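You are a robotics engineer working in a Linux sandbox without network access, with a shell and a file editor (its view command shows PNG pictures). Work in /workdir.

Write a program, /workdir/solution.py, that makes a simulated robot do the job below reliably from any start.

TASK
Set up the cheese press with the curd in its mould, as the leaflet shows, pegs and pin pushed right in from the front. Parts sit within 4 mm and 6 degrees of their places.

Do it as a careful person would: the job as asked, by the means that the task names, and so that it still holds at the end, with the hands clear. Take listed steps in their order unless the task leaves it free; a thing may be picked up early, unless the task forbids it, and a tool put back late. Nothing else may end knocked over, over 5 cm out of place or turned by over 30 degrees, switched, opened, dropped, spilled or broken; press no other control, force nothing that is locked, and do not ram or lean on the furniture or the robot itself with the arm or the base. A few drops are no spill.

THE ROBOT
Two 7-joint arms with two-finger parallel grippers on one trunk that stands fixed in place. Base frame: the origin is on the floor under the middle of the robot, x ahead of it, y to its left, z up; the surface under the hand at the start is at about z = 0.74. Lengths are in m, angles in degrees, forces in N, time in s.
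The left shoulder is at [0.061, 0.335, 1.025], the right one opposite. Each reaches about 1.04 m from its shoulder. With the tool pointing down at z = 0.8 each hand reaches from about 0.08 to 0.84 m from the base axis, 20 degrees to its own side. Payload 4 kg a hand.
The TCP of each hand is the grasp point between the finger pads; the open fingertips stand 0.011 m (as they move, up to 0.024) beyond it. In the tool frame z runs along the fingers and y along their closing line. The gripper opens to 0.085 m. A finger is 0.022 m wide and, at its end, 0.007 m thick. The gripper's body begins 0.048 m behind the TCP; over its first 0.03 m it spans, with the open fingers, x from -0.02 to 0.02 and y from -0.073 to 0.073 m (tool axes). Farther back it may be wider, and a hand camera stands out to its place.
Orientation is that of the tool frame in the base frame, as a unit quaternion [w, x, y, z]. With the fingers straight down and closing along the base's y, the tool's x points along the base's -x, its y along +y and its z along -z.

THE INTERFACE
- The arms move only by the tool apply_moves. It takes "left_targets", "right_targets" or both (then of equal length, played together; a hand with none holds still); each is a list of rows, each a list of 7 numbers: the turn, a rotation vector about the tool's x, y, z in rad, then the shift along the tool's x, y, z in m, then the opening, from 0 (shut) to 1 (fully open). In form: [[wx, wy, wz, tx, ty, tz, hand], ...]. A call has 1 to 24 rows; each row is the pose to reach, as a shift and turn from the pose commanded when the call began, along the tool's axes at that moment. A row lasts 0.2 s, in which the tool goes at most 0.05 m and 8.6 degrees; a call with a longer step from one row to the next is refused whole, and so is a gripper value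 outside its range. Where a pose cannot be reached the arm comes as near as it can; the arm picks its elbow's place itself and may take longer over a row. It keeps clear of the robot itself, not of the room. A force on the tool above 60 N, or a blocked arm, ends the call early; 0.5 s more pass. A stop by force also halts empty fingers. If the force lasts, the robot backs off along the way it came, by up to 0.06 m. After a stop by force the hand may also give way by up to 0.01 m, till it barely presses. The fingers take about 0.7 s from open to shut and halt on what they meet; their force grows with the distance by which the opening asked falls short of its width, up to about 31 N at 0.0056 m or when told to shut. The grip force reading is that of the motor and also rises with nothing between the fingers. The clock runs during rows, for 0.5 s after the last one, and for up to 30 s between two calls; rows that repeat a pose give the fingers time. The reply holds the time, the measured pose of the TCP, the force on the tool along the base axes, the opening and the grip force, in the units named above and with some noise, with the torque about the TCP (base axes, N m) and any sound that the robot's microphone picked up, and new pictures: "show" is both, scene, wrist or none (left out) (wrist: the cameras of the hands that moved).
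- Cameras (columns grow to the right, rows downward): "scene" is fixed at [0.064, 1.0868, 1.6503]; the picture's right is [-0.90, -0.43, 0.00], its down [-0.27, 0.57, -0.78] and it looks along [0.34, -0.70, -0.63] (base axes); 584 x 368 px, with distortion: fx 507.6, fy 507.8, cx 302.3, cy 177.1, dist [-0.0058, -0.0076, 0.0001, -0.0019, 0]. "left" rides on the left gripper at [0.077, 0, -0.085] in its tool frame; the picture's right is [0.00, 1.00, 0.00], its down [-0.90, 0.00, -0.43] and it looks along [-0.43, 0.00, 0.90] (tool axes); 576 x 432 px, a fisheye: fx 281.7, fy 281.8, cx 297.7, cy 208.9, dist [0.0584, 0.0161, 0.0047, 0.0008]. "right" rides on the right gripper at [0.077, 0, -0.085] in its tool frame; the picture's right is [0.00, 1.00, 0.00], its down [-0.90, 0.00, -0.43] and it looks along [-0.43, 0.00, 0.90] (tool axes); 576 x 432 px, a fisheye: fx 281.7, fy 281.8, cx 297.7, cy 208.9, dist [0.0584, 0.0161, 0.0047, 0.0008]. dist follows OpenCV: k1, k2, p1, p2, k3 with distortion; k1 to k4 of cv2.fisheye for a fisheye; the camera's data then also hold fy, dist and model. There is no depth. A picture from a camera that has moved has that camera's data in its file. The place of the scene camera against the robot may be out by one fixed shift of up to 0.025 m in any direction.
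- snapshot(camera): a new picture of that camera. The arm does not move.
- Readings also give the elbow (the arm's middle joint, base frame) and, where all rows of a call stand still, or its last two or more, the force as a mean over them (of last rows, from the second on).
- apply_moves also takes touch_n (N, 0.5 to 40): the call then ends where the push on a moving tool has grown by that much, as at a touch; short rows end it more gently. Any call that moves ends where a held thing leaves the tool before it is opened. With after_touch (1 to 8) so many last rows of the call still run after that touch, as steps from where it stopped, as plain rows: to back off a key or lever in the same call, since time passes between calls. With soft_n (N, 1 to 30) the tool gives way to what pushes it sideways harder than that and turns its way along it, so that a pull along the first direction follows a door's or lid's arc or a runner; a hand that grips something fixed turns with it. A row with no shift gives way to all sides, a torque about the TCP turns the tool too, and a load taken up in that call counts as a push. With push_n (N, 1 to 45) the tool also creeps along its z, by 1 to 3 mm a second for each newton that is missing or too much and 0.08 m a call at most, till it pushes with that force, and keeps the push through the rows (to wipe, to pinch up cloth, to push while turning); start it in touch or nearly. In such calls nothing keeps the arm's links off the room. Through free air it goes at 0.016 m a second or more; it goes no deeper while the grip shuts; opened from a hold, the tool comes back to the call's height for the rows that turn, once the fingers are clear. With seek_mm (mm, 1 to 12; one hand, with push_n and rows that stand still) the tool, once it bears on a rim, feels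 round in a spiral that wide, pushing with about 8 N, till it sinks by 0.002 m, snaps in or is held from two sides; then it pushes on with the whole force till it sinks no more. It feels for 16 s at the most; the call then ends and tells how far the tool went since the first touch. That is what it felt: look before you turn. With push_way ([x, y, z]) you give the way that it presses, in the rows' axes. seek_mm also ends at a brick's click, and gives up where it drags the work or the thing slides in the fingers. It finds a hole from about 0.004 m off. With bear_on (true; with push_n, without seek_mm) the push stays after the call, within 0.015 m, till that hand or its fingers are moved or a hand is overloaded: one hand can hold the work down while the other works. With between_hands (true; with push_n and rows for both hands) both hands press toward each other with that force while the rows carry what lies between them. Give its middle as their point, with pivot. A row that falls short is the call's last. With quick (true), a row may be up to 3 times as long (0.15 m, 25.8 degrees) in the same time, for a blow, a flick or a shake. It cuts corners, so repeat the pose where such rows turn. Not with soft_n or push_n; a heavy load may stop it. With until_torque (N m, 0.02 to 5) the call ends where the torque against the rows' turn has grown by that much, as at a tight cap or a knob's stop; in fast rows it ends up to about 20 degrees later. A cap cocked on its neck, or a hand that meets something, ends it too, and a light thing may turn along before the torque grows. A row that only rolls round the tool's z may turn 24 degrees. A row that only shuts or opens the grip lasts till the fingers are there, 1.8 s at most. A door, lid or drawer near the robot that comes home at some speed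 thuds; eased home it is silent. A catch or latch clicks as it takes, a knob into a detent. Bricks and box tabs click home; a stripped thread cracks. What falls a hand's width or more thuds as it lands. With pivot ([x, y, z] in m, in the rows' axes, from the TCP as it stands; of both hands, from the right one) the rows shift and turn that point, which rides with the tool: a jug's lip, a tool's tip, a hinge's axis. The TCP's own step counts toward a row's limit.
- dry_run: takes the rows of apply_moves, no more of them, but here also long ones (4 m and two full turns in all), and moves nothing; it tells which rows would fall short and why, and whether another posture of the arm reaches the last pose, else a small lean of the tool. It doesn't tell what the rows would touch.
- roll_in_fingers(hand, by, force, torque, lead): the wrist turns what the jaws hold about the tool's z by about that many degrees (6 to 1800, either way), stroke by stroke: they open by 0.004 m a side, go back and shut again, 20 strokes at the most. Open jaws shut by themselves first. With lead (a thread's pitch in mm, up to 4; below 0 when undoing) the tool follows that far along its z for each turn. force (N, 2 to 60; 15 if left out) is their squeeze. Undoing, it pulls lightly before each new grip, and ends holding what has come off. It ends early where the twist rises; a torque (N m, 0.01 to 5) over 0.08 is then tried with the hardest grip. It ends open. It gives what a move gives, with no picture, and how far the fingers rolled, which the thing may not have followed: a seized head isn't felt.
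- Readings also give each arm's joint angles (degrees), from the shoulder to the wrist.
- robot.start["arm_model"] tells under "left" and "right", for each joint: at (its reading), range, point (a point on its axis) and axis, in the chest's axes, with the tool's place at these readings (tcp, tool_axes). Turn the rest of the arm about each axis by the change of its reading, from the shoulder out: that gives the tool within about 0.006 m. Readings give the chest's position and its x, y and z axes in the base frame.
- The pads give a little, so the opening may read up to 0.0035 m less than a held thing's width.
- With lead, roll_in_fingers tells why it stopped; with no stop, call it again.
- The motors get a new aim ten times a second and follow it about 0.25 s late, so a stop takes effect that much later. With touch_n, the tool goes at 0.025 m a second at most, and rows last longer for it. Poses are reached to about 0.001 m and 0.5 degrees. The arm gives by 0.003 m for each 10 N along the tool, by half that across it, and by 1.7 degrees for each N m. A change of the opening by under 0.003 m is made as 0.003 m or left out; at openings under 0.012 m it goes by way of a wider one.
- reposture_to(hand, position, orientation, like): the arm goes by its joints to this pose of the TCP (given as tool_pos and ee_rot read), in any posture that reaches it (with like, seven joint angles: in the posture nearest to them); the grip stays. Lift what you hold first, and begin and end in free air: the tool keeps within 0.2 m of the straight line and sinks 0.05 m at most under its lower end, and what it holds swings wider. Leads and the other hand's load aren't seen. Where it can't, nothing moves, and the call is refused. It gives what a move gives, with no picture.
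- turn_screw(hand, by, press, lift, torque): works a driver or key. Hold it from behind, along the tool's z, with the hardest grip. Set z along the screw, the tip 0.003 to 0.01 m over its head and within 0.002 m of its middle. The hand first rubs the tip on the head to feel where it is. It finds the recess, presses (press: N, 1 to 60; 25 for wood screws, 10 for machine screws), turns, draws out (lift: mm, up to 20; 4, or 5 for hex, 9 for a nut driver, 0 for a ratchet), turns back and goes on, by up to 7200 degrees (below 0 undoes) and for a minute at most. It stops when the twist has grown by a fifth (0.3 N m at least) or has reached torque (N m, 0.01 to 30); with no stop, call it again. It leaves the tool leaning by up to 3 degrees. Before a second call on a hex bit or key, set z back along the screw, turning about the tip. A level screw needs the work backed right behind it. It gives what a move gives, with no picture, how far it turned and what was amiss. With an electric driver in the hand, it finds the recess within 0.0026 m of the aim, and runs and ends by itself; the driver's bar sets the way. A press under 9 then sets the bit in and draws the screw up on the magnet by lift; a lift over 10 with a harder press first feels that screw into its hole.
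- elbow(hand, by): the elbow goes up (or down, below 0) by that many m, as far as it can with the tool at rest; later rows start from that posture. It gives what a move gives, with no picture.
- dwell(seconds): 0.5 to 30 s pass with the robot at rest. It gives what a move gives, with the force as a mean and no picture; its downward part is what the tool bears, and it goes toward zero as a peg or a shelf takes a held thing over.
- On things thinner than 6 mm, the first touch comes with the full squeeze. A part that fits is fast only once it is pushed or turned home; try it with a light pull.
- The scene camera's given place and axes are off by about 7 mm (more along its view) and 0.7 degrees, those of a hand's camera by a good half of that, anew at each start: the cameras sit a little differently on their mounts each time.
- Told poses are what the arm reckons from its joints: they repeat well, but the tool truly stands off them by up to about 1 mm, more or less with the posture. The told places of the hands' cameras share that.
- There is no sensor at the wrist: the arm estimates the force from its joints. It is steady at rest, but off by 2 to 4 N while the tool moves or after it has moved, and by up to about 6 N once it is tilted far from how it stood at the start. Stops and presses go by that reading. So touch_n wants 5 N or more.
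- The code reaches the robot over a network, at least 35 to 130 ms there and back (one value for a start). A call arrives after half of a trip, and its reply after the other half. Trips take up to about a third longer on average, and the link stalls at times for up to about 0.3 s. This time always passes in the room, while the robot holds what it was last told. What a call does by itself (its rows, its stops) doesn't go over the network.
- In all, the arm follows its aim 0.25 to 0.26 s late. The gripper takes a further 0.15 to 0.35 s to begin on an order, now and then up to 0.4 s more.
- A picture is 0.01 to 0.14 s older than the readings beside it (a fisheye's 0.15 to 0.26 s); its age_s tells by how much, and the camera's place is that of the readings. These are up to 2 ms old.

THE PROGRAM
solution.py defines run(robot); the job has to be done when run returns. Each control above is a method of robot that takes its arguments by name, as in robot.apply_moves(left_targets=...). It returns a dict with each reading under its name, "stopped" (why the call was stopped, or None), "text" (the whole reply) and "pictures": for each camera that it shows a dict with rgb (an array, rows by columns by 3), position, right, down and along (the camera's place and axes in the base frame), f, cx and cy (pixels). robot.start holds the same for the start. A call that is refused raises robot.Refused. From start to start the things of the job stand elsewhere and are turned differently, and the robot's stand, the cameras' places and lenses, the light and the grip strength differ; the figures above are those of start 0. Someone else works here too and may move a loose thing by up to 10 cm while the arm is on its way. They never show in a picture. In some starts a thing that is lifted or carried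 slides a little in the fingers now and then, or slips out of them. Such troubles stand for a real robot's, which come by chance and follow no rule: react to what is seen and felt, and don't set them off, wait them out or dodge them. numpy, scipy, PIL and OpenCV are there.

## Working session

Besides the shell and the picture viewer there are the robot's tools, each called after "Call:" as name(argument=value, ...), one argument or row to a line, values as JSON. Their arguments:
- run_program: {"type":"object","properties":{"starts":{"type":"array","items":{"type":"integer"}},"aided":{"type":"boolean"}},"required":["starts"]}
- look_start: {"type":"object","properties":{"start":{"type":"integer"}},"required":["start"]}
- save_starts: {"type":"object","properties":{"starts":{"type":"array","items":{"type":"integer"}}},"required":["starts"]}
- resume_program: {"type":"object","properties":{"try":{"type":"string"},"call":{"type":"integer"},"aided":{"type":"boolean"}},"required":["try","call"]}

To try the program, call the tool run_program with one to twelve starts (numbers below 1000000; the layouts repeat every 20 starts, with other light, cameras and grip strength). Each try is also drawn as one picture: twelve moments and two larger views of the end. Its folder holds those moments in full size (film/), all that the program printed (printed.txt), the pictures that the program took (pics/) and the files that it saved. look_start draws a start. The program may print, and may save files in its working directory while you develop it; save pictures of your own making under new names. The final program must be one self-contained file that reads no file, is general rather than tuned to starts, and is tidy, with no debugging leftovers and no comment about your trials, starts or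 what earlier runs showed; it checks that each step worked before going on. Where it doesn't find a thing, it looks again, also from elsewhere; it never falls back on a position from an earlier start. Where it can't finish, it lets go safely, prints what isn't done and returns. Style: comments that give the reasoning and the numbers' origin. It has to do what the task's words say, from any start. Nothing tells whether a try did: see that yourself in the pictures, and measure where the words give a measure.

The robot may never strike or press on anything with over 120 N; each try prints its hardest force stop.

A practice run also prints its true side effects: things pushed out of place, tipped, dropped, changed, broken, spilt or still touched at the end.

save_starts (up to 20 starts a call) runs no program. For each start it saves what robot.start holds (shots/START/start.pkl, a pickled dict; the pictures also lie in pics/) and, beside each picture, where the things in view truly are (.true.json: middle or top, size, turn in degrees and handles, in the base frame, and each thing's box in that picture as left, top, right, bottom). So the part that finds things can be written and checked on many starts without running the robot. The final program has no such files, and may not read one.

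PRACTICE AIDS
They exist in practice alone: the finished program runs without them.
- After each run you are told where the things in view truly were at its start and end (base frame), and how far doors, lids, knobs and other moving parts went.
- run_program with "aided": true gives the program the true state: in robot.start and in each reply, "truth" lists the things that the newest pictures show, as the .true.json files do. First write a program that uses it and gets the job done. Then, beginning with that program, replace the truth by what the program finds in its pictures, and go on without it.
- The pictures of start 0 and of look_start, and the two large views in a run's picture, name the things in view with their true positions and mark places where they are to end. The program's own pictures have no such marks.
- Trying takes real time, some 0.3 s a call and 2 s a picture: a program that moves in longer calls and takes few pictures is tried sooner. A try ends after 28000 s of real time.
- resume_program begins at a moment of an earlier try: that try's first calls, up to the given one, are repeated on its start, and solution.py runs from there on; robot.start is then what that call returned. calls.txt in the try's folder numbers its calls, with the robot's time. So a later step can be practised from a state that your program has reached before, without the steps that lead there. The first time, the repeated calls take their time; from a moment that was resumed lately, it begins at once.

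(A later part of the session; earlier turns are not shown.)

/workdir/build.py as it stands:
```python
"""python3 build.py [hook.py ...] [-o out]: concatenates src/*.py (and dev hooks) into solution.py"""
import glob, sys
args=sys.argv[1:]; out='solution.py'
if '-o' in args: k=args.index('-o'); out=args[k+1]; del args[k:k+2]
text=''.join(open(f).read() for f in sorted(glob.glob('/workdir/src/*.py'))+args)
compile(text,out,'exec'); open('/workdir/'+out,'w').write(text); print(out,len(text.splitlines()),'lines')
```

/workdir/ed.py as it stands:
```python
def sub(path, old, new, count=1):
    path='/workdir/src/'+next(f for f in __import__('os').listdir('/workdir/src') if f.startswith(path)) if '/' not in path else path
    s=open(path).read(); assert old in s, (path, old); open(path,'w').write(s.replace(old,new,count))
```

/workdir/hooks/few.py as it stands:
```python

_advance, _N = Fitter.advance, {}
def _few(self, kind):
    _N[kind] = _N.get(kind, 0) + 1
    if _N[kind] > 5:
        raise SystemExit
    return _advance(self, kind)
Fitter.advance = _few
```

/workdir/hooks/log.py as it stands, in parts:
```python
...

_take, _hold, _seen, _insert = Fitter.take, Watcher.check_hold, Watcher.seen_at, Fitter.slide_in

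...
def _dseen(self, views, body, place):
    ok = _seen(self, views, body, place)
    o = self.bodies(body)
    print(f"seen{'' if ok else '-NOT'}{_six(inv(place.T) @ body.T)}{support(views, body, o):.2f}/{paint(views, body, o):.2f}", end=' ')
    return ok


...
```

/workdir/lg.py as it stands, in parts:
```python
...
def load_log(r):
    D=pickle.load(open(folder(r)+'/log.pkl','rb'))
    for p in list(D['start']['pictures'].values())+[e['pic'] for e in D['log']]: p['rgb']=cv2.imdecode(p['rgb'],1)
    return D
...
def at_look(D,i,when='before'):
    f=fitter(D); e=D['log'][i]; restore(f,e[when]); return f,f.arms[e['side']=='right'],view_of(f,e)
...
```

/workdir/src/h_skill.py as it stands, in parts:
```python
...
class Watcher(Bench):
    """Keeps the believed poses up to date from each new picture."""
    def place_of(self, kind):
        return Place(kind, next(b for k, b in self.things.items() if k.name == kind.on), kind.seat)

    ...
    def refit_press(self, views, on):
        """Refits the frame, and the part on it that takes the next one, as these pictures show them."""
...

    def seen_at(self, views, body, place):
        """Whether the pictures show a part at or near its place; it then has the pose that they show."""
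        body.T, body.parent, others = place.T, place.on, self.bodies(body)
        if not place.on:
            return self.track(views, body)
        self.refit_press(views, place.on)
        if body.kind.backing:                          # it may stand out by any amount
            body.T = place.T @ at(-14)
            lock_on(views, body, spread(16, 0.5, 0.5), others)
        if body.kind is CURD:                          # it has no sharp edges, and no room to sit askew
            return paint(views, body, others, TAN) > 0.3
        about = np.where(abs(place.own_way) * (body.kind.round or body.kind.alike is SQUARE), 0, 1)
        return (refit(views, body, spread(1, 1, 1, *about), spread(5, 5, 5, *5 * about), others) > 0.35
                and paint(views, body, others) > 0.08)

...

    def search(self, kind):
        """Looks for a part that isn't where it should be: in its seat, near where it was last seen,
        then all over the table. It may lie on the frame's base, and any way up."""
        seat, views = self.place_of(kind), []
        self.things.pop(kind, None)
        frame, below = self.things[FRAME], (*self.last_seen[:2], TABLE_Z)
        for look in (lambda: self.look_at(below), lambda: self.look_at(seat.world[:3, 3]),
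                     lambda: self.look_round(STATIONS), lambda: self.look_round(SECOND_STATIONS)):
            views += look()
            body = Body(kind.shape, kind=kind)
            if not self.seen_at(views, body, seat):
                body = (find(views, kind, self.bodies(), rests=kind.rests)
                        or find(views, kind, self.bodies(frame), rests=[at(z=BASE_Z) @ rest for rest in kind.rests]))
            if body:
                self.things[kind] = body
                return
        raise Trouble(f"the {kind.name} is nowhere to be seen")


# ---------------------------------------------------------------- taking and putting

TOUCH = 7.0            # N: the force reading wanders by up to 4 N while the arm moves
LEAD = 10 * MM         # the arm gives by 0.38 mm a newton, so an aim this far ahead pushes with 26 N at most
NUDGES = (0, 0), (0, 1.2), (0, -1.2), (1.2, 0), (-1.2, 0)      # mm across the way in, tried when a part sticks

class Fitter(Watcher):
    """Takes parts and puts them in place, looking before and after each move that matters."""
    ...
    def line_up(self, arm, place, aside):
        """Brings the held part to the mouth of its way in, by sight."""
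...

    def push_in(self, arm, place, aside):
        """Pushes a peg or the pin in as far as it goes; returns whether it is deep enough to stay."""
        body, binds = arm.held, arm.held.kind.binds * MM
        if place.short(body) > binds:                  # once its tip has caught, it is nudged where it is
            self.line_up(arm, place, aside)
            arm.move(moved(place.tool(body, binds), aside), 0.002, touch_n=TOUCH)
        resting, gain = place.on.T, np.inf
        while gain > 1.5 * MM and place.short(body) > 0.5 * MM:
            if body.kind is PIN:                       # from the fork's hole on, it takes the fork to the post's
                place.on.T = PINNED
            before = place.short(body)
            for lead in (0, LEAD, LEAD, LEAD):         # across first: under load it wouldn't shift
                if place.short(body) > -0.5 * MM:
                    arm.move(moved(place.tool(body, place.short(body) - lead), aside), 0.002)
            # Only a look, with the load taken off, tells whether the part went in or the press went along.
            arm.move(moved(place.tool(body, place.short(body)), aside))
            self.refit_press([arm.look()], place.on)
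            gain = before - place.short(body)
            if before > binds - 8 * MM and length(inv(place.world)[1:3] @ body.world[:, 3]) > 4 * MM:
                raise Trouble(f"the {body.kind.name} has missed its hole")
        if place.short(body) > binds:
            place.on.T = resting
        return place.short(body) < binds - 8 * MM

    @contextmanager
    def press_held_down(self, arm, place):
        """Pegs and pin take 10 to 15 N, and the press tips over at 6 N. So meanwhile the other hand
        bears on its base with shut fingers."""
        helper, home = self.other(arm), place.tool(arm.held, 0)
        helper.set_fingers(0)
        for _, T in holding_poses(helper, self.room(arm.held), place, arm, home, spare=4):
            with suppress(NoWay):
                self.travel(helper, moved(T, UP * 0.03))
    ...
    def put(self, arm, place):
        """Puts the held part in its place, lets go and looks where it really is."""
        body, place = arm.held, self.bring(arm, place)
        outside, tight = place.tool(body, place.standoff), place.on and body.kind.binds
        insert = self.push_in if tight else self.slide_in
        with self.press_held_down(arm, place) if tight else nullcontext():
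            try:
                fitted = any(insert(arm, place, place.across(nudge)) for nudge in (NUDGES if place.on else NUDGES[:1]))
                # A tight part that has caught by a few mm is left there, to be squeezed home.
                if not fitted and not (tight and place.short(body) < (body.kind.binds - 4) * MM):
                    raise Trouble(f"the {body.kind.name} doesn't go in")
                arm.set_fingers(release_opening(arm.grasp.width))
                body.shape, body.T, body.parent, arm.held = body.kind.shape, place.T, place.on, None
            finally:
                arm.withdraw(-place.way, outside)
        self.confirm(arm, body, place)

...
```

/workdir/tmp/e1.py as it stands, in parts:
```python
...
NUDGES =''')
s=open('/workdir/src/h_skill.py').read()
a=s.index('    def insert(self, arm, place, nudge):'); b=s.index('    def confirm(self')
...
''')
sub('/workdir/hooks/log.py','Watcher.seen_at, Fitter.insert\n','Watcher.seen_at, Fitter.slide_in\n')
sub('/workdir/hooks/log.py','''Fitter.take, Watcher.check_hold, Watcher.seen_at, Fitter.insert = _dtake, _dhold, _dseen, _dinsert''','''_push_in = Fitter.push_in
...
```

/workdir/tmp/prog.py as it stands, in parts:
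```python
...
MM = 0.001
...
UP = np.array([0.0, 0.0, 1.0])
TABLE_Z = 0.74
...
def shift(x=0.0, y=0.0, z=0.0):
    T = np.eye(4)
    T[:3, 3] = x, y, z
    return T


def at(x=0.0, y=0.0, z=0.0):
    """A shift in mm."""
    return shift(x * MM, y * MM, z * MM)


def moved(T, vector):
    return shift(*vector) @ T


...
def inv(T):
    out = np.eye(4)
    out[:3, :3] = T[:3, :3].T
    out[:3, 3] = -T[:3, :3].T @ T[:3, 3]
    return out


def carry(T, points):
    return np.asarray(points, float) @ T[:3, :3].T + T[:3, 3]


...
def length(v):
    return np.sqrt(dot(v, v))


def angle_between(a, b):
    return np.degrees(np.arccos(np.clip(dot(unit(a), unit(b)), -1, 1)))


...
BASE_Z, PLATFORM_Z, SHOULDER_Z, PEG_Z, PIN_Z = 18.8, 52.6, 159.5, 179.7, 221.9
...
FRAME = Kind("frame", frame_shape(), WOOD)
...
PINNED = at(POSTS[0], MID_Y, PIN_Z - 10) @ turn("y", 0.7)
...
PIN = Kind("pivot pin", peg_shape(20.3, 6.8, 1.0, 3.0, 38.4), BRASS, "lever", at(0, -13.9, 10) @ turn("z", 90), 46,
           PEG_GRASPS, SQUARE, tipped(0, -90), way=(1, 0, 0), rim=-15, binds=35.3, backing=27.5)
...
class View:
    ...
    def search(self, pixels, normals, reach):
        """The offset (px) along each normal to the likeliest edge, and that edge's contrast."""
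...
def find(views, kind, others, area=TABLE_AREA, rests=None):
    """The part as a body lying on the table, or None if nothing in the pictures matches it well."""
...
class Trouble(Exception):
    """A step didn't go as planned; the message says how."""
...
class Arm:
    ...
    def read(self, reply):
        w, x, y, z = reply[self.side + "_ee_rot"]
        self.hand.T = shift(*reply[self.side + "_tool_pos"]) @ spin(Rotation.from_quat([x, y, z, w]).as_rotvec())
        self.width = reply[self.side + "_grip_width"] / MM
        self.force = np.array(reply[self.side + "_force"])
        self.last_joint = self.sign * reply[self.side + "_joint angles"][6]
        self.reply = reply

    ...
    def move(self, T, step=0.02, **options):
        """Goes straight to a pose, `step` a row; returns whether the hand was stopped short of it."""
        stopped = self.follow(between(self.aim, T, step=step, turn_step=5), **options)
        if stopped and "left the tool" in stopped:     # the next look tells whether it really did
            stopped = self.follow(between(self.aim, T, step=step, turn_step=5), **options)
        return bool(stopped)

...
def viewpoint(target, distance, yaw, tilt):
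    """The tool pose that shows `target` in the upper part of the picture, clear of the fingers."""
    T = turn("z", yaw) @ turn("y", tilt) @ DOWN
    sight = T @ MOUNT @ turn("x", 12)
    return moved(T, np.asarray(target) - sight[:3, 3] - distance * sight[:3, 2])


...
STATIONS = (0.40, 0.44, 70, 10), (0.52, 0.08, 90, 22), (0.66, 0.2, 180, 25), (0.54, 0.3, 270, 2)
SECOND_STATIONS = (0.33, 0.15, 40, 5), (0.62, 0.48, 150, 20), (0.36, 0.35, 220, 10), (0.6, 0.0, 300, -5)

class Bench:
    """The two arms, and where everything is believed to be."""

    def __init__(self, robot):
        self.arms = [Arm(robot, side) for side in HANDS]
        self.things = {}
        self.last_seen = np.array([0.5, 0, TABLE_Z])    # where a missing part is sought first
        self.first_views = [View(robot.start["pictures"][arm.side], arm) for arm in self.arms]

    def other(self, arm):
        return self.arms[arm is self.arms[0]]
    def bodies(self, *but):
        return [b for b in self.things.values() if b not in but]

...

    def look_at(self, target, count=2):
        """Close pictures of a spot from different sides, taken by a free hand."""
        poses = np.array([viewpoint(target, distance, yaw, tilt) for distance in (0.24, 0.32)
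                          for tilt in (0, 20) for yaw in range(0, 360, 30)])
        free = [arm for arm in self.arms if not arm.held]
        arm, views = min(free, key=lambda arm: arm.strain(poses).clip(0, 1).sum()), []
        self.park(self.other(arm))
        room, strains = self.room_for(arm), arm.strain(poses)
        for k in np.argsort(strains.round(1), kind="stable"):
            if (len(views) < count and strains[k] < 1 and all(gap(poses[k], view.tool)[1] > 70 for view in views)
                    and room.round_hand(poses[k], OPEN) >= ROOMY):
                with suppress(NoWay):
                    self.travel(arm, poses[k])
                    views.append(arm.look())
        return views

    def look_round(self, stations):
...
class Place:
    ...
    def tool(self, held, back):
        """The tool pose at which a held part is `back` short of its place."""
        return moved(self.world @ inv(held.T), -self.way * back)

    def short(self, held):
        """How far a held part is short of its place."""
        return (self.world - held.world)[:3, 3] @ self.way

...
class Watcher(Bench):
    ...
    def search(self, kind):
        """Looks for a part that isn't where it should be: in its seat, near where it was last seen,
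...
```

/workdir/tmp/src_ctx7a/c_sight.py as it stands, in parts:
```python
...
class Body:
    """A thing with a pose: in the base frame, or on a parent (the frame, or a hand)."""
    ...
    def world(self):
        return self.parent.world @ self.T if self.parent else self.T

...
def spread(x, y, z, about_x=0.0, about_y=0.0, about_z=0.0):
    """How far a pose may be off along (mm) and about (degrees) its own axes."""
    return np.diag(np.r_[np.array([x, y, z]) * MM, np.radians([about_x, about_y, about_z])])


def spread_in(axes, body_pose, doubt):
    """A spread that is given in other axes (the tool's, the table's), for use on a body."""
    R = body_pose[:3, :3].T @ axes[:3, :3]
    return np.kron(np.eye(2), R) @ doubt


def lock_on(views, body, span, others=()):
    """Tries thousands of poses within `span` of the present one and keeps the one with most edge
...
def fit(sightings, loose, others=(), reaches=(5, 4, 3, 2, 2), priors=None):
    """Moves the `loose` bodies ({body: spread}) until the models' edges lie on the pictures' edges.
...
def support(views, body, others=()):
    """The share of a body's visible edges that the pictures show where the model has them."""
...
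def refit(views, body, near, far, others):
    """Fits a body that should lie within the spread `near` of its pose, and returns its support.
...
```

View /workdir/tmp/a.png

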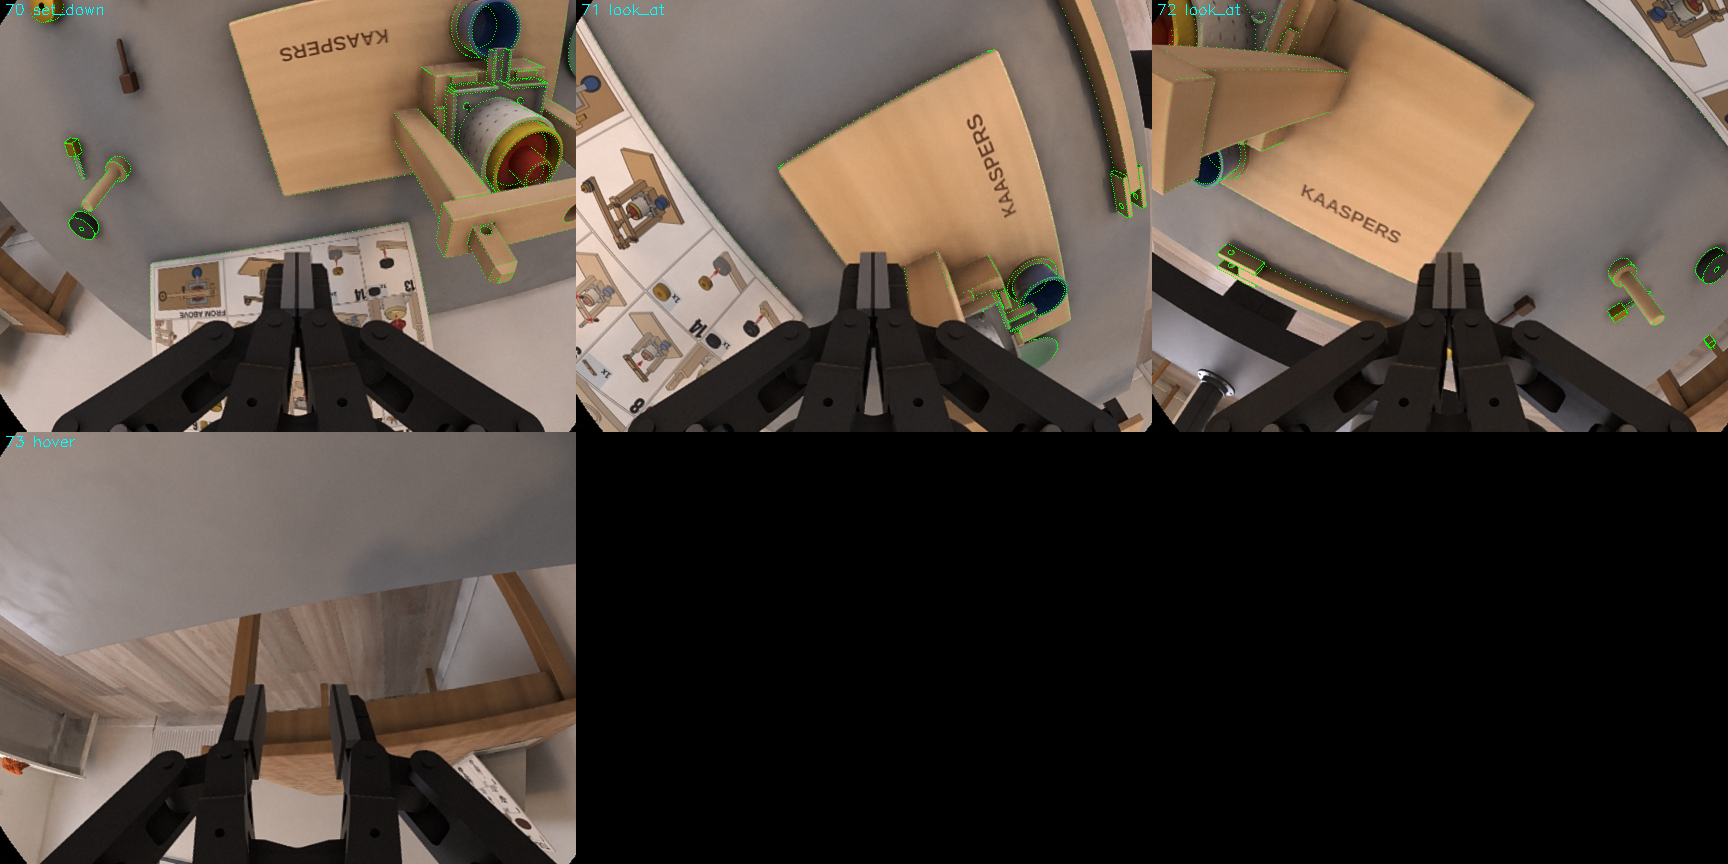

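```bash
cd /workdir; for s in 22 23 27 29; do echo == $s; grep -E "move<push_in|squeeze_home" runs/043_start$s/trace.txt | grep -v "look<\|travel\|withdraw" | python3 -c "
import sys,re,numpy as np
out=[];last=0
for l in sys.stdin:
    c=int(l.split()[0]); F=eval(re.search(r'F (\[.*?\])',l).group(1)); p=np.array(list(map(float,re.search(r'pos \[(.*?)\]',l).group(1).split())))
    w,g=re.search(r'w (\S+) g (\S+)',l).groups()
    if c-last>9: print(); print(c,'g',g,end=': '); p0=p
    last=c
    if 'squeeze' in l: print(f'[w{w} g{g}]',end=' ')
    else: print(f'{np.linalg.norm((p-p0)[:2]):.0f}mm/{np.linalg.norm(F[:2]):.0f}N',end=' ')
print()"; done
```

```text
== 22

237 g 32.1: 0mm/3N 0mm/3N 6mm/4N 13mm/6N 20mm/5N 20mm/1N 20mm/2N 24mm/9N 24mm/17N 24mm/1N 
== 23

236 g 26.8: 0mm/4N 0mm/4N 5mm/14N 8mm/15N 12mm/16N 11mm/4N 11mm/2N 15mm/15N 19mm/16N 23mm/14N 23mm/4N 
287 g 26.7: 0mm/7N 0mm/5N 5mm/15N 9mm/17N 13mm/16N 13mm/4N 13mm/5N 17mm/16N 21mm/17N 24mm/17N 24mm/5N 
409 g 27.3: 0mm/3N 1mm/3N 6mm/10N 8mm/15N 14mm/9N 13mm/2N 14mm/1N 19mm/10N 25mm/10N 30mm/10N 30mm/1N 30mm/1N 36mm/10N 37mm/19N 37mm/1N 
== 27

234 g 21.2: 0mm/3N 0mm/3N 5mm/12N 11mm/11N 16mm/12N 16mm/4N 16mm/1N 21mm/11N 24mm/15N 24mm/2N 
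277 g 20.5: 0mm/1N 0mm/2N 4mm/11N 7mm/13N 10mm/13N 10mm/2N 10mm/2N 13mm/14N 16mm/13N 19mm/13N 19mm/4N 19mm/4N 22mm/13N 24mm/15N 24mm/3N 
426 g 20.8: 0mm/1N 2mm/1N 5mm/10N 8mm/17N 10mm/17N 10mm/3N 10mm/4N 14mm/17N 18mm/16N 23mm/14N 23mm/4N 23mm/4N 30mm/11N 35mm/13N 40mm/14N 39mm/4N 
458 g 0.1: [w72.8 g0.1] [w72.8 g0.0] [w58.8 g20.5] [w58.8 g20.7] [w71.1 g0.0] [w71.1 g0.1] [w53.5 g8.1] [w48.4 g10.2] [w47.9 g19.7] [w59.6 g0.0] 
== 29

226 g 38.0: 0mm/2N 0mm/1N 4mm/10N 5mm/13N 7mm/13N 7mm/1N 7mm/2N 8mm/11N 9mm/12N 10mm/13N 10mm/2N 10mm/3N 11mm/13N 11mm/13N 11mm/13N 11mm/1N 
259 g 0.1: [w79.1 g0.1] [w79.1 g0.0] [w60.7 g13.9] [w55.9 g19.5] [w55.9 g35.9] [w67.6 g0.0] [w67.6 g0.1] [w54.1 g28.1] [w54.1 g28.4] [w66.0 g0.0] 
304 g 37.7: 0mm/2N 0mm/1N 5mm/8N 10mm/9N 15mm/9N 15mm/4N 15mm/5N 22mm/9N 24mm/14N 24mm/4N 
416 g 37.9: 0mm/2N 1mm/3N 2mm/15N 4mm/16N 6mm/16N 5mm/2N 5mm/2N 7mm/15N 7mm/16N 7mm/17N 7mm/3N 7mm/3N 9mm/16N 11mm/16N 13mm/16N 13mm/3N 13mm/2N 15mm/16N 16mm/15N 17mm/16N 17mm/2N 17mm/2N 19mm/16N 20mm/16N 21mm/16N 20mm/4N 21mm/4N 22mm/17N 22mm/18N 22mm/19N 22mm/4N 
467 g 0.1: [w74.3 g0.1] [w74.3 g0.0] [w58.9 g29.0] [w58.9 g37.5] [w70.8 g0.0] [w70.8 g0.0] [w55.2 g21.9] [w49.2 g14.9] [w48.3 g32.1] [w48.1 g32.3] [w60.5 g0.1] 
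```

```bash
cd /workdir; export OMP_NUM_THREADS=1 OPENBLAS_NUM_THREADS=1 PYTHONPATH=$PYTHONPATH:/workdir:/workdir/tmp; cat off.py | head -20; sed -n '/^def support/,$p' src/c_sight.py; cat > tmp/t10.py <<'EOF'
from lg import *
for r in sys.argv[1:]:
    D=load_log(r)
    for i,e in enumerate(D['log']):
        if e['who'].startswith('push_in'):
            f,arm,v=at_look(D,i); body=arm.held; others=f.bodies(body); T0=arm.hold
            out=[]
            for d in range(4,-15,-2):
                body.T=T0@at(d)
                fit([(v,body)],{body:spread_in(np.eye(4),body.T,spread(0.5,0.2,0.5,1,0.7,1))},others,(3,2,2))
                out.append(support([v],body,others))
            body.T=T0; lock_on([v],body,spread(12,0,0),others); s=(inv(T0)@body.T)[0,3]*1e3
            print(r[-2:],i,e['step'][:9],' '.join(f'{o*100:3.0f}' for o in out),f' lock {s:.1f}')
EOF
python3 tmp/t10.py 043_start23 043_start27 043_start29 041
```

```text
"""offline access to saved views"""
import pickle,glob,re,types,sys,time
import numpy as np, cv2
np.set_printoptions(precision=4,suppress=True,linewidth=200)
def source():
    return ''.join(open(f).read() for f in sorted(glob.glob('/workdir/src/*.py')))
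open('/workdir/tmp/prog.py','w').write(source()); sys.path.insert(0,'/workdir/tmp')
import prog as P
def survey_file(n):
    return sorted(glob.glob(f'/workdir/runs/0*_start{n}/survey.pkl'))[-1]
def load(n):
    L=pickle.load(open(survey_file(n) if isinstance(n,int) else n,'rb'))
    robot=types.SimpleNamespace(start=L[0][2])
    arms={s:P.Arm(robot,s) for s in P.HANDS}; views=[]; truth={}
    for s,p,r in L:
        arms[s].read(r); views.append(P.View(p,arms[s]))
        for t in r.get('truth',[]): truth[(t['name'],tuple(t['centre']))]=t
    return arms,views,list(truth.values())
def grid(ims,cols,out):
    ims=list(ims)
def support(views, body, others=()):
    """The share of a body's visible edges that the pictures show where the model has them."""
    hits = []
    for view in views:
        _, pixels, normals = view.edges_of(body, others)
        if len(pixels):
            offset, contrast = view.search(pixels, normals, 2)
            hits.append(np.clip(contrast / 6, 0, 1) ** 2 * np.exp(-0.5 * (offset / 0.7) ** 2))
    return np.concatenate(hits).sum() / (sum(map(len, hits)) + 10) if hits else 0.0


def refit(views, body, near, far, others):
    """Fits a body that should lie within the spread `near` of its pose, and returns its support.
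    If a pose up to `far` off matches clearly better, the body has moved and gets that one."""
    sightings, start = [(view, body) for view in views], body.T
    fit(sightings, {body: near}, others, (6, 4, 3, 2, 2))
    stayed, score = body.T, support(views, body, others)
    if far is not None and score < 0.7:
        body.T = start
        lock_on(views, body, far, others)
        fit(sightings, {body: near + far / 5}, others)
        if support(views, body, others) < score + 0.1:
            body.T = stayed
    return support(views, body, others)
23 64 left peg  11  20  60  28  13  12  12   7   4   3  lock 0.0
23 65 left peg   8  11  56  43   6   4   4   3   2   4  lock -0.0
23 74 right peg   5  21  55  27  10  10  10  10   7   5  lock -0.1
23 75 right peg   5  18  54  43  22  19   2   3   2   3  lock -0.1
23 102 pivot pin  11  47  42  27  20  19  16  14  11  10  lock 1.5
23 103 pivot pin   9  41  44  21   8   6   7   5   4   8  lock 1.5
23 104 pivot pin   2  32  44  22  11  13  11   8  10  11  lock 0.6
27 64 left peg  11  14  44  26  14  14  13  13  12  15  lock 0.2
27 65 left peg   9   1  40  16   2   3   5   5   4   6  lock 0.3
27 72 right peg  12  36  50  27   9   9   8   8   6   5  lock 0.6
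27 73 right peg   6  25  27  33   9   2   2   4   4   5  lock -0.2
27 74 right peg   5  46  60  22  19  20   3   8   6   6  lock 0.6
27 107 pivot pin  13  26  52  52  38  36  23  17  13  10  lock -1.9
27 108 pivot pin   3   2   1   3   3  13  23  36  53  64  lock -12.9
27 109 pivot pin   0   0   0   1   1   3  11  19  45  53  lock 10.3
29 64 left peg  21  26  43  22  22  18  17  18  17  24  lock 0.1
29 65 left peg  19  20  41  18  18  17  20  18  16  20  lock 0.1
29 66 left peg  19  19  40  17  17  17  19  17  15  19  lock 0.1
29 79 right peg  10  18  34  10  12  10   9  11  15  24  lock -0.1
29 80 right peg   3   2  27   1   5   3   2   2   4  17  lock -0.0
29 107 pivot pin  38  34  63  37  32  28  22  18  17  23  lock 0.5
29 108 pivot pin  30  32  60  33  30  27  20  19  20  35  lock 0.5
29 109 pivot pin  24  26  58  27  24  22  19  19  18  25  lock 0.7
29 110 pivot pin  17  20  56  25  19  18  15  15  16  26  lock 0.8
29 111 pivot pin  10  11  50  22  15  14  13   9  11  19  lock 0.8
29 112 pivot pin  10  11  50  19  11  11  10   9  11  19  lock 0.8
41 5 pivot pin  33  43  59  41  39  33  37  30  25  28  lock 0.0
41 6 pivot pin  33  35  48  61  41  39  41  31  36  27  lock -1.4
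41 7 pivot pin  31  34  41  61  36  36  32  31  34  29  lock -1.5
41 8 pivot pin  34  38  46  64  43  37  36  35  38  33  lock -2.0
41 9 pivot pin  24  23  34  47  32  33  30  30  32  26  lock -2.6
```

```bash
cd /workdir; export OMP_NUM_THREADS=1 OPENBLAS_NUM_THREADS=1 PYTHONPATH=$PYTHONPATH:/workdir:/workdir/tmp; cp -r src tmp/src_ctx8a; python3 - <<'EOF'
from ed import sub
s=open('/workdir/src/h_skill.py').read()
a=s.index('    def push_in('); b=s.index('    @contextmanager')
s=s[:a]+'''    def stroke(self, arm, place, aside):
        """Pushes the held part on by 10 mm at most, then takes the load off it."""
        body, before = arm.held, place.short(arm.held)
        # Across first, since under load it wouldn't shift. Then the aim runs ahead of the hand,
        # which gives by 0.4 to 0.7 mm a newton.
        for lead in (0, *np.arange(6, 28, 2.5) * MM):
            arm.move(moved(place.tool(body, before - lead), aside), 0.002)
            if -arm.force @ place.way > PUSH or place.short(body) < max(before - 10 * MM, -0.5 * MM):
                break
        arm.move(moved(place.tool(body, place.short(body)), aside))

    def push_in(self, arm, place, aside):
        """Pushes a peg or the pin in as far as it goes; returns whether it is deep enough to stay."""
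        body, binds = arm.held, arm.held.kind.binds * MM
        if place.short(body) > binds:                  # once its tip has caught, it is nudged where it is
            self.line_up(arm, place, aside)
            arm.move(moved(place.tool(body, binds), aside), 0.002, touch_n=TOUCH)
        resting, gain, slid = place.on.T, np.inf, 0
        while gain > 1.5 * MM and slid < 4 * MM and place.short(body) > 0.5 * MM:
            if body.kind is PIN:                       # from the fork's hole on, it takes the fork to the post's
                place.on.T = PINNED
            before = place.short(body)
            self.stroke(arm, place, aside)
            # Only a look tells whether the part went in, or slid in the fingers, or took the press along.
            view = arm.look()
            self.refit_press([view], place.on)
            slid += self.check_push(arm, view)
            gain = before - place.short(body)
            if before > binds - 8 * MM and length(inv(place.world)[1:3] @ body.world[:, 3]) > 4 * MM:
                raise Trouble(f"the {body.kind.name} has missed its hole")
        if place.short(body) > binds:
            place.on.T = resting
        if slid >= 4 * MM and place.short(body) > binds - CAUGHT:
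            raise Trouble(f"the {body.kind.name} slides in the fingers instead of going in")
        return slid >= 4 * MM or place.short(body) < binds - 2 * CAUGHT

'''+s[b:]
a=s.index('    def search('); b=s.index('\n\n# ---------------------------------------------------------------- taking')
s=s[:a]+'''    def locate(self, views, kind):
        """A part as these pictures show it: in its seat, or any way up on the table or the frame's base."""
        body, frame = Body(kind.shape, kind=kind), self.things[FRAME]
        if self.seen_at(views, body, self.place_of(kind)):
            return body
        return (find(views, kind, self.bodies(), rests=kind.rests)
                or find(views, kind, self.bodies(frame), rests=[at(z=BASE_Z) @ rest for rest in kind.rests]))

    def search(self, kind):
        """Looks for a part that isn't where it should be: near where it was last seen, in its seat,
        then all over the table. A match counts once it has stood up to a close look."""
        self.things.pop(kind, None)
        below, seat, views = (*self.last_seen[:2], TABLE_Z), self.place_of(kind).world[:3, 3], []
        for look in (lambda: self.look_at(below, FAR), lambda: self.look_at(seat),
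                     lambda: self.look_round(STATIONS), lambda: self.look_round(SECOND_STATIONS)):
            views += look()
            body = self.locate(views, kind)
            if body:
                close = self.look_at(carry(body.world, body.shape.middle))
                views, body = views + close, close and self.locate(close, kind)
            if body:
                self.things[kind] = body
                return
        raise Trouble(f"the {kind.name} is nowhere to be seen")
'''+s[b:]
open('/workdir/src/h_skill.py','w').write(s)
sub('h','''    def seen_at(self''','''    def check_push(self, arm, view):
        """Finds by how much a hard push has shoved the held part back between the pads."""
        body, others, found = arm.held, self.bodies(arm.held), []
        for back in range(0, 16, 2):
            body.T = arm.hold @ at(-back)
            found.append(refit([view], body, spread(0.5, 0.5, 0.5, 0, 1, 1), None, others))
        back = 2 * np.argmax(found) if max(found) > max(found[0] + 0.1, 0.35) else 0
        arm.hold = body.T = arm.hold @ at(-back)
        return back * MM

    def seen_at(self''')
sub('h','''LEAD = 10 * MM         # the arm gives by 0.38 mm a newton, so an aim this far ahead pushes with 26 N at most
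''','''PUSH = 22.0            # N: a push ends within 7 N of this, which is about what the pads' grip can pass on
CAUGHT = 4 * MM        # a peg that is this deep in its tight hole stays there when let go
''')
sub('h','place.short(body) < (body.kind.binds - 4) * MM','place.short(body) < body.kind.binds * MM - CAUGHT')
sub('h','''                # A tight part that has caught by a few mm is left there, to be squeezed home.
''','''                # A tight part that has caught is left there, to be squeezed home.
''')
sub('f','''    def look_at(self, target, count=2):
        """Close pictures of a spot from different sides, taken by a free hand."""
        poses = np.array([viewpoint(target, distance, yaw, tilt) for distance in (0.24, 0.32)
''','''    def look_at(self, target, distances=NEAR):
        """Two pictures of a spot from different sides, taken by a free hand."""
        poses = np.array([viewpoint(target, distance, yaw, tilt) for distance in distances
''')
sub('f','len(views) < count and','len(views) < 2 and')
sub('f','''

class Bench:''','''NEAR, FAR = (0.24, 0.32), (0.42, 0.36)         # distances for a look at one part, and at its surroundings


class Bench:''')
EOF
sed -i 's/> 5:/> 7:/' hooks/few.py
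python3 - <<'EOF'
s=open('/workdir/hooks/log.py').read()
s=s.replace('''Fitter.take, Watcher.check_hold,''','''_cp = Watcher.check_push
def _dcp(self, arm, view):
    b = _cp(self, arm, view)
    if b: print(f'BACK{b * 1e3:.0f}', end=' ')
    return b
Watcher.check_push = _dcp
_search = Watcher.search
def _dsearch(self, kind):
    print(f'SEARCH@L{len(_LOG)}', end=' '); _search(self, kind); b = self.things[kind]
    print(f'found{carry(b.world, b.shape.middle) * 1e3}tilt{angle_between(b.world[:3, 2], UP):.0f}', end=' ')
Watcher.search = _dsearch
Fitter.take, Watcher.check_hold,''')
s=s.replace('''    o = self.bodies(body)
    print(f"seen''','''    o = self.bodies(body)
    if not ok and 'locate' in [fr.name for fr in traceback.extract_stack()]: return ok
    print(f"seen''')
open('/workdir/hooks/log.py','w').write(s)
EOF
grep -n "NEAR\|FAR\b" src/*.py | head; sed -n '/^def lock_on/,/^def support/p' src/c_sight.py | head -50; cat > tmp/t10.py <<'EOF'
from lg import *
for r in sys.argv[1:]:
    D=load_log(r); out=[]
    for i,e in enumerate(D['log']):
        if e['who'].startswith('push_in'):
            f,arm,v=at_look(D,i); out.append(f"{i}:{f.check_push(arm,v)*1e3:.0f}")
    print(r,*out)
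EOF
python3 tmp/t10.py 043_start22 043_start23 043_start27 043_start29 041 042 040
```

```text
src/c_sight.py:187:                across = sum(cv2.remap(g, pixels, None, cv2.INTER_LINEAR) * n[:, None]
src/d_find.py:28:                              cv2.INTER_LINEAR) for view, image in zip(views, images))
src/f_bench.py:83:NEAR, FAR = (0.24, 0.32), (0.42, 0.36)         # distances for a look at one part, and at its surroundings
src/f_bench.py:133:    def look_at(self, target, distances=NEAR):
src/h_skill.py:118:        for look in (lambda: self.look_at(below, FAR), lambda: self.look_at(seat),
def lock_on(views, body, span, others=()):
    """Tries thousands of poses within `span` of the present one and keeps the one with most edge
    under its outline. This gets `fit` past the parallel edges on which it could settle."""
    outlines = [(view, *view.edges_of(body, others)) for view in views]
    chance, best = np.random.default_rng(0), np.zeros((1, 6))
    for share, count in ((1, 4000), (0.2, 1200), (0.05, 400)):
        moves = np.resize(best, (count, 6)) + share * chance.uniform(-1, 1, (count, 6)) @ span.T
        moves = np.vstack([best, moves])
        turns = Rotation.from_rotvec(moves[:, 3:]).as_matrix()
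        scores = np.zeros(len(moves))
        for view, points, _, normals in outlines:
            if len(points):
                T, few = view.pose_of(body), slice(None, None, len(points) // 120 + 1)
                moved = (np.float32(T[:3, :3] @ turns) @ np.float32(carry(inv(T), points[few]).T)
                         + np.float32(carry(T, moves[:, :3]))[..., None])
                pixels = view.project(moved.transpose(0, 2, 1))
                across = sum(cv2.remap(g, pixels, None, cv2.INTER_LINEAR) * n[:, None]
                             for g, n in zip(view.gradients, np.float32(normals[few].T)))
                scores += np.sqrt(np.minimum(length(across), 30)).mean(axis=1) * len(points)
        best = moves[np.argsort(-scores, kind="stable")[:count // 130]]
    body.T = body.T @ untwist(best[0])


def fit(sightings, loose, others=(), reaches=(5, 4, 3, 2, 2), priors=None):
    """Moves the `loose` bodies ({body: spread}) until the models' edges lie on the pictures' edges.

    `sightings` are (view, body) pairs; `others` may hide them. Gauss-Newton steps with a
    shrinking search range (px); a body's starting pose, or its entry in `priors`, is its prior."""
    bodies = list(loose)
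    priors = {b: (priors or {}).get(b, b.T) for b in bodies}
    state = {b: np.linalg.lstsq(loose[b], twist(inv(priors[b]) @ b.T), rcond=1e-6)[0] for b in bodies}
    for reach in reaches:
        H, g = np.eye(6 * len(bodies)), -np.concatenate([state[b] for b in bodies])
        for view, body in sightings:
            points, pixels, normals = view.edges_of(body, others)
            if len(points) < 3:
                continue
            offset, contrast = view.search(pixels, normals, reach)
            pull = np.stack([((view.project(points + 1e-5 * e) - pixels) * normals).sum(axis=1) / 1e-5
                             for e in np.eye(3)], axis=1)
            J = np.zeros((len(points), len(g)))
            for k, b in enumerate(bodies):
                if b is view.mount:
                    J[:, 6 * k:6 * k + 6] = -np.c_[pull, np.cross(points, pull)] @ loose[b]
                elif b in body.chain():
                    T = view.pose_of(b)
                    local = pull @ T[:3, :3]
                    J[:, 6 * k:6 * k + 6] = np.c_[local, np.cross(carry(inv(T), points), local)] @ loose[b]
            # Neighbouring samples share their errors, so each counts as if the picture were 1.3 px
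            # in doubt and the model 0.5 mm.
043_start22 64:0 65:0
043_start23 64:0 65:0 74:0 75:0 102:0 103:0 104:0
043_start27 64:0 65:0 72:0 73:0 74:0 107:0 108:14 109:14
043_start29 64:0 65:0 66:0 79:0 80:0 107:0 108:0 109:0 110:0 111:0 112:0
041 5:0 6:2 7:2 8:2 9:2
042 5:0 6:0 7:0 8:2
040 5:0 6:0 7:0 14:0 15:0 43:0 44:2 45:4 46:4 47:6 48:6 49:8 50:0
```

```bash
cd /workdir; python3 build.py hooks/log.py hooks/few.py
```

```text
solution.py 2063 lines
```

Call:
run_program(
  starts=[30,31,32,33,34,35,36,37],
)

```text
start 30: the program crashed; ended at 0 s after 0 calls; force stops 0; side effects: none; picture: runs/044_start30/film.png
truly, at the start (base frame, m): cheese press frame middle [0.602, 0.17, 0.858], turned 172.0 degrees; whey cup middle [0.315, 0.303, 0.755], turned -98.0 degrees; drip pan middle [0.434, 0.515, 0.748], turned 70.0 degrees; cheese mould middle [0.579, 0.536, 0.765], turned 1.0 degrees; mould liner middle [0.627, 0.406, 0.769], turned -92.0 degrees; curd round middle [0.454, 0.362, 0.761], turned -102.0 degrees; mould follower middle [0.371, -0.392, 0.757], turned -141.0 degrees; guide bar middle [0.359, -0.177, 0.748], turned -56.0 degrees; locking peg middle [0.57, -0.137, 0.747], turned -91.0 degrees; locking peg middle [0.526, -0.196, 0.747], turned -72.0 degrees; plunger middle [0.596, -0.231, 0.781], turned -89.0 degrees; press lever middle [0.331, 0.091, 0.772], turned -96.0 degrees; pivot pin middle [0.492, -0.277, 0.747], turned -82.0 degrees; large press weight middle [0.491, -0.058, 0.748], turned -147.0 degrees; small press weight middle [0.556, -0.403, 0.747], turned 150.0 degrees; curd saucer middle [0.454, 0.362, 0.744], turned -102.0 degrees
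truly, at the end (base frame, m): cheese press frame middle [0.602, 0.17, 0.858], turned 172.0 degrees; whey cup middle [0.315, 0.303, 0.755], turned -98.0 degrees; drip pan middle [0.434, 0.515, 0.748], turned 70.0 degrees; cheese mould middle [0.579, 0.536, 0.765], turned 1.0 degrees; mould liner middle [0.627, 0.406, 0.769], turned -92.0 degrees; curd round middle [0.454, 0.362, 0.761], turned -102.0 degrees; mould follower middle [0.371, -0.392, 0.757], turned -141.0 degrees; guide bar middle [0.359, -0.177, 0.748], turned -56.0 degrees; locking peg middle [0.57, -0.137, 0.747], turned -91.0 degrees; locking peg middle [0.526, -0.196, 0.747], turned -72.0 degrees; plunger middle [0.596, -0.231, 0.781], turned -89.0 degrees; press lever middle [0.331, 0.091, 0.772], turned -96.0 degrees; pivot pin middle [0.492, -0.277, 0.747], turned -82.0 degrees; large press weight middle [0.491, -0.058, 0.748], turned -147.0 degrees; small press weight middle [0.556, -0.403, 0.747], turned 150.0 degrees; curd saucer middle [0.454, 0.362, 0.744], turned -102.0 degrees
Traceback (most recent call last):
  File "solution.py", line 1967, in <module>
    _take, _hold, _seen, _insert = _cp = Watcher.check_push
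    ^^^^^^^^^^^^^^^^^^^^^^^^^^^^
TypeError: cannot unpack non-iterable function object

start 31: the program crashed; ended at 0 s after 0 calls; force stops 0; side effects: none; picture: runs/044_start31/film.png
truly, at the start (base frame, m): 
truly, at the end (base frame, m): 
Traceback (most recent call last):
  File "solution.py", line 1967, in <module>
    _take, _hold, _seen, _insert = _cp = Watcher.check_push
    ^^^^^^^^^^^^^^^^^^^^^^^^^^^^
TypeError: cannot unpack non-iterable function object

start 32: the program crashed; ended at 0 s after 0 calls; force stops 0; side effects: none; picture: runs/044_start32/film.png
truly, at the start (base frame, m): cheese press frame middle [0.447, 0.005, 0.858], turned -90.0 degrees; whey cup middle [0.307, 0.186, 0.755], turned -2.0 degrees; drip pan middle [0.35, 0.475, 0.748], turned 92.0 degrees; cheese mould middle [0.499, 0.418, 0.765], turned 2.0 degrees; mould liner middle [0.704, 0.27, 0.769], turned 95.0 degrees; curd round middle [0.409, 0.282, 0.761], turned -93.0 degrees; mould follower middle [0.617, -0.088, 0.757], turned -135.0 degrees; guide bar middle [0.325, -0.306, 0.748], turned -109.0 degrees; locking peg middle [0.52, -0.245, 0.747], turned -73.0 degrees; locking peg middle [0.421, -0.289, 0.747], turned -94.0 degrees; plunger middle [0.493, -0.31, 0.781], turned -68.0 degrees; press lever middle [0.286, -0.023, 0.772], turned -90.0 degrees; pivot pin middle [0.429, -0.372, 0.747], turned -88.0 degrees; large press weight middle [0.634, -0.219, 0.748], turned -160.0 degrees; small press weight middle [0.515, -0.369, 0.747], turned -98.0 degrees; curd saucer middle [0.409, 0.282, 0.744], turned -93.0 degrees
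truly, at the end (base frame, m): cheese press frame middle [0.447, 0.005, 0.858], turned -90.0 degrees; whey cup middle [0.307, 0.186, 0.755], turned -2.0 degrees; drip pan middle [0.35, 0.475, 0.748], turned 92.0 degrees; cheese mould middle [0.499, 0.418, 0.765], turned 2.0 degrees; mould liner middle [0.704, 0.27, 0.769], turned 95.0 degrees; curd round middle [0.409, 0.282, 0.761], turned -93.0 degrees; mould follower middle [0.617, -0.088, 0.757], turned -135.0 degrees; guide bar middle [0.325, -0.306, 0.748], turned -109.0 degrees; locking peg middle [0.52, -0.245, 0.747], turned -73.0 degrees; locking peg middle [0.421, -0.289, 0.747], turned -94.0 degrees; plunger middle [0.493, -0.31, 0.781], turned -68.0 degrees; press lever middle [0.286, -0.023, 0.772], turned -90.0 degrees; pivot pin middle [0.429, -0.372, 0.747], turned -88.0 degrees; large press weight middle [0.634, -0.219, 0.748], turned -160.0 degrees; small press weight middle [0.515, -0.369, 0.747], turned -98.0 degrees; curd saucer middle [0.409, 0.282, 0.744], turned -93.0 degrees
Traceback (most recent call last):
  File "solution.py", line 1967, in <module>
    _take, _hold, _seen, _insert = _cp = Watcher.check_push
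    ^^^^^^^^^^^^^^^^^^^^^^^^^^^^
TypeError: cannot unpack non-iterable function object

start 33: the program crashed; ended at 0 s after 0 calls; force stops 0; side effects: none; picture: runs/044_start33/film.png
truly, at the start (base frame, m): cheese press frame middle [0.518, -0.05, 0.858], turned 175.0 degrees; whey cup middle [0.262, 0.204, 0.755], turned -172.0 degrees; drip pan middle [0.327, 0.352, 0.748], turned 57.0 degrees; cheese mould middle [0.631, 0.315, 0.765], turned -90.0 degrees; mould liner middle [0.526, 0.188, 0.769], turned -151.0 degrees; curd round middle [0.368, 0.155, 0.761], turned -60.0 degrees; mould follower middle [0.434, -0.553, 0.757], turned -29.0 degrees; guide bar middle [0.355, -0.412, 0.748], turned -92.0 degrees; locking peg middle [0.517, -0.328, 0.747], turned -63.0 degrees; locking peg middle [0.426, -0.312, 0.747], turned -64.0 degrees; plunger middle [0.528, -0.443, 0.781], turned -62.0 degrees; press lever middle [0.26, -0.184, 0.772], turned -97.0 degrees; pivot pin middle [0.447, -0.447, 0.747], turned -68.0 degrees; large press weight middle [0.393, -0.239, 0.748], turned 151.0 degrees; small press weight middle [0.513, -0.609, 0.747], turned -74.0 degrees; curd saucer middle [0.368, 0.155, 0.744], turned -60.0 degrees
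truly, at the end (base frame, m): cheese press frame middle [0.518, -0.05, 0.858], turned 175.0 degrees; whey cup middle [0.262, 0.204, 0.755], turned -172.0 degrees; drip pan middle [0.327, 0.352, 0.748], turned 57.0 degrees; cheese mould middle [0.631, 0.315, 0.765], turned -90.0 degrees; mould liner middle [0.526, 0.188, 0.769], turned -151.0 degrees; curd round middle [0.368, 0.155, 0.761], turned -60.0 degrees; mould follower middle [0.434, -0.553, 0.757], turned -29.0 degrees; guide bar middle [0.355, -0.412, 0.748], turned -92.0 degrees; locking peg middle [0.517, -0.328, 0.747], turned -63.0 degrees; locking peg middle [0.426, -0.312, 0.747], turned -64.0 degrees; plunger middle [0.528, -0.443, 0.781], turned -62.0 degrees; press lever middle [0.26, -0.184, 0.772], turned -97.0 degrees; pivot pin middle [0.447, -0.447, 0.747], turned -68.0 degrees; large press weight middle [0.393, -0.239, 0.748], turned 151.0 degrees; small press weight middle [0.513, -0.609, 0.747], turned -74.0 degrees; curd saucer middle [0.368, 0.155, 0.744], turned -60.0 degrees
Traceback (most recent call last):
  File "solution.py", line 1967, in <module>
    _take, _hold, _seen, _insert = _cp = Watcher.check_push
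    ^^^^^^^^^^^^^^^^^^^^^^^^^^^^
TypeError: cannot unpack non-iterable function object

start 34: the program crashed; ended at 0 s after 0 calls; force stops 0; side effects: none; picture: runs/044_start34/film.png
truly, at the start (base frame, m): 
truly, at the end (base frame, m): 
Traceback (most recent call last):
  File "solution.py", line 1967, in <module>
    _take, _hold, _seen, _insert = _cp = Watcher.check_push
    ^^^^^^^^^^^^^^^^^^^^^^^^^^^^
TypeError: cannot unpack non-iterable function object

start 35: the program crashed; ended at 0 s after 0 calls; force stops 0; side effects: none; picture: runs/044_start35/film.png
truly, at the start (base frame, m): cheese press frame middle [0.439, 0.007, 0.858], turned -89.0 degrees; whey cup middle [0.316, 0.254, 0.755], turned -35.0 degrees; drip pan middle [0.306, 0.496, 0.748], turned -155.0 degrees; cheese mould middle [0.542, 0.372, 0.765], turned -1.0 degrees; mould liner middle [0.74, 0.102, 0.769], turned -45.0 degrees; curd round middle [0.445, 0.5, 0.757], turned 157.0 degrees; mould follower middle [0.525, -0.215, 0.757], turned 37.0 degrees; guide bar middle [0.295, -0.391, 0.748], turned 113.0 degrees; locking peg middle [0.423, -0.203, 0.747], turned -83.0 degrees; locking peg middle [0.42, -0.249, 0.747], turned -95.0 degrees; plunger middle [0.545, -0.353, 0.781], turned -66.0 degrees; press lever middle [0.264, 0.021, 0.772], turned -96.0 degrees; pivot pin middle [0.431, -0.348, 0.747], turned -106.0 degrees; large press weight middle [0.338, -0.222, 0.748], turned 105.0 degrees; small press weight middle [0.607, -0.234, 0.747], turned 25.0 degrees; leaflet middle [0.774, -0.241, 0.873], turned -85.0 degrees
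truly, at the end (base frame, m): cheese press frame middle [0.439, 0.007, 0.858], turned -89.0 degrees; whey cup middle [0.316, 0.254, 0.755], turned -35.0 degrees; drip pan middle [0.306, 0.496, 0.748], turned -155.0 degrees; cheese mould middle [0.542, 0.372, 0.765], turned -1.0 degrees; mould liner middle [0.74, 0.102, 0.769], turned -45.0 degrees; curd round middle [0.445, 0.5, 0.757], turned 157.0 degrees; mould follower middle [0.525, -0.215, 0.757], turned 37.0 degrees; guide bar middle [0.295, -0.391, 0.748], turned 113.0 degrees; locking peg middle [0.423, -0.203, 0.747], turned -83.0 degrees; locking peg middle [0.42, -0.249, 0.747], turned -95.0 degrees; plunger middle [0.545, -0.353, 0.781], turned -66.0 degrees; press lever middle [0.264, 0.021, 0.772], turned -96.0 degrees; pivot pin middle [0.431, -0.348, 0.747], turned -106.0 degrees; large press weight middle [0.338, -0.222, 0.748], turned 105.0 degrees; small press weight middle [0.607, -0.234, 0.747], turned 25.0 degrees; leaflet middle [0.774, -0.241, 0.873], turned -85.0 degrees
Traceback (most recent call last):
  File "solution.py", line 1967, in <module>
    _take, _hold, _seen, _insert = _cp = Watcher.check_push
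    ^^^^^^^^^^^^^^^^^^^^^^^^^^^^
TypeError: cannot unpack non-iterable function object

start 36: the program crashed; ended at 0 s after 0 calls; force stops 0; side effects: none; picture: runs/044_start36/film.png
truly, at the start (base frame, m): cheese press frame middle [0.605, 0.058, 0.858], turned 11.0 degrees; whey cup middle [0.35, 0.121, 0.755], turned 44.0 degrees; drip pan middle [0.382, 0.401, 0.748], turned -16.0 degrees; cheese mould middle [0.602, 0.471, 0.765], turned -63.0 degrees; mould liner middle [0.632, 0.324, 0.769], turned -6.0 degrees; curd round middle [0.551, 0.37, 0.757], turned 1.0 degrees; mould follower middle [0.46, -0.159, 0.757], turned 100.0 degrees; guide bar middle [0.506, -0.47, 0.748], turned -62.0 degrees; locking peg middle [0.568, -0.138, 0.747], turned -69.0 degrees; locking peg middle [0.473, -0.299, 0.747], turned -108.0 degrees; plunger middle [0.61, -0.291, 0.781], turned -81.0 degrees; press lever middle [0.353, -0.099, 0.772], turned -77.0 degrees; pivot pin middle [0.395, -0.367, 0.747], turned -83.0 degrees; large press weight middle [0.385, -0.302, 0.748], turned 145.0 degrees; small press weight middle [0.639, -0.454, 0.747], turned -55.0 degrees; curd saucer middle [0.47, 0.255, 0.744], turned -90.0 degrees
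truly, at the end (base frame, m): cheese press frame middle [0.605, 0.058, 0.858], turned 11.0 degrees; whey cup middle [0.35, 0.121, 0.755], turned 44.0 degrees; drip pan middle [0.382, 0.401, 0.748], turned -16.0 degrees; cheese mould middle [0.602, 0.471, 0.765], turned -63.0 degrees; mould liner middle [0.632, 0.324, 0.769], turned -6.0 degrees; curd round middle [0.551, 0.37, 0.757], turned 1.0 degrees; mould follower middle [0.46, -0.159, 0.757], turned 100.0 degrees; guide bar middle [0.506, -0.47, 0.748], turned -62.0 degrees; locking peg middle [0.568, -0.138, 0.747], turned -69.0 degrees; locking peg middle [0.473, -0.299, 0.747], turned -108.0 degrees; plunger middle [0.61, -0.291, 0.781], turned -81.0 degrees; press lever middle [0.353, -0.099, 0.772], turned -77.0 degrees; pivot pin middle [0.395, -0.367, 0.747], turned -83.0 degrees; large press weight middle [0.385, -0.302, 0.748], turned 145.0 degrees; small press weight middle [0.639, -0.454, 0.747], turned -55.0 degrees; curd saucer middle [0.47, 0.255, 0.744], turned -90.0 degrees
Traceback (most recent call last):
  File "solution.py", line 1967, in <module>
    _take, _hold, _seen, _insert = _cp = Watcher.check_push
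    ^^^^^^^^^^^^^^^^^^^^^^^^^^^^
TypeError: cannot unpack non-iterable function object

start 37: the program crashed; ended at 0 s after 0 calls; force stops 0; side effects: none; picture: runs/044_start37/film.png
truly, at the start (base frame, m): 
truly, at the end (base frame, m): 
Traceback (most recent call last):
  File "solution.py", line 1967, in <module>
    _take, _hold, _seen, _insert = _cp = Watcher.check_push
    ^^^^^^^^^^^^^^^^^^^^^^^^^^^^
TypeError: cannot unpack non-iterable function object
```

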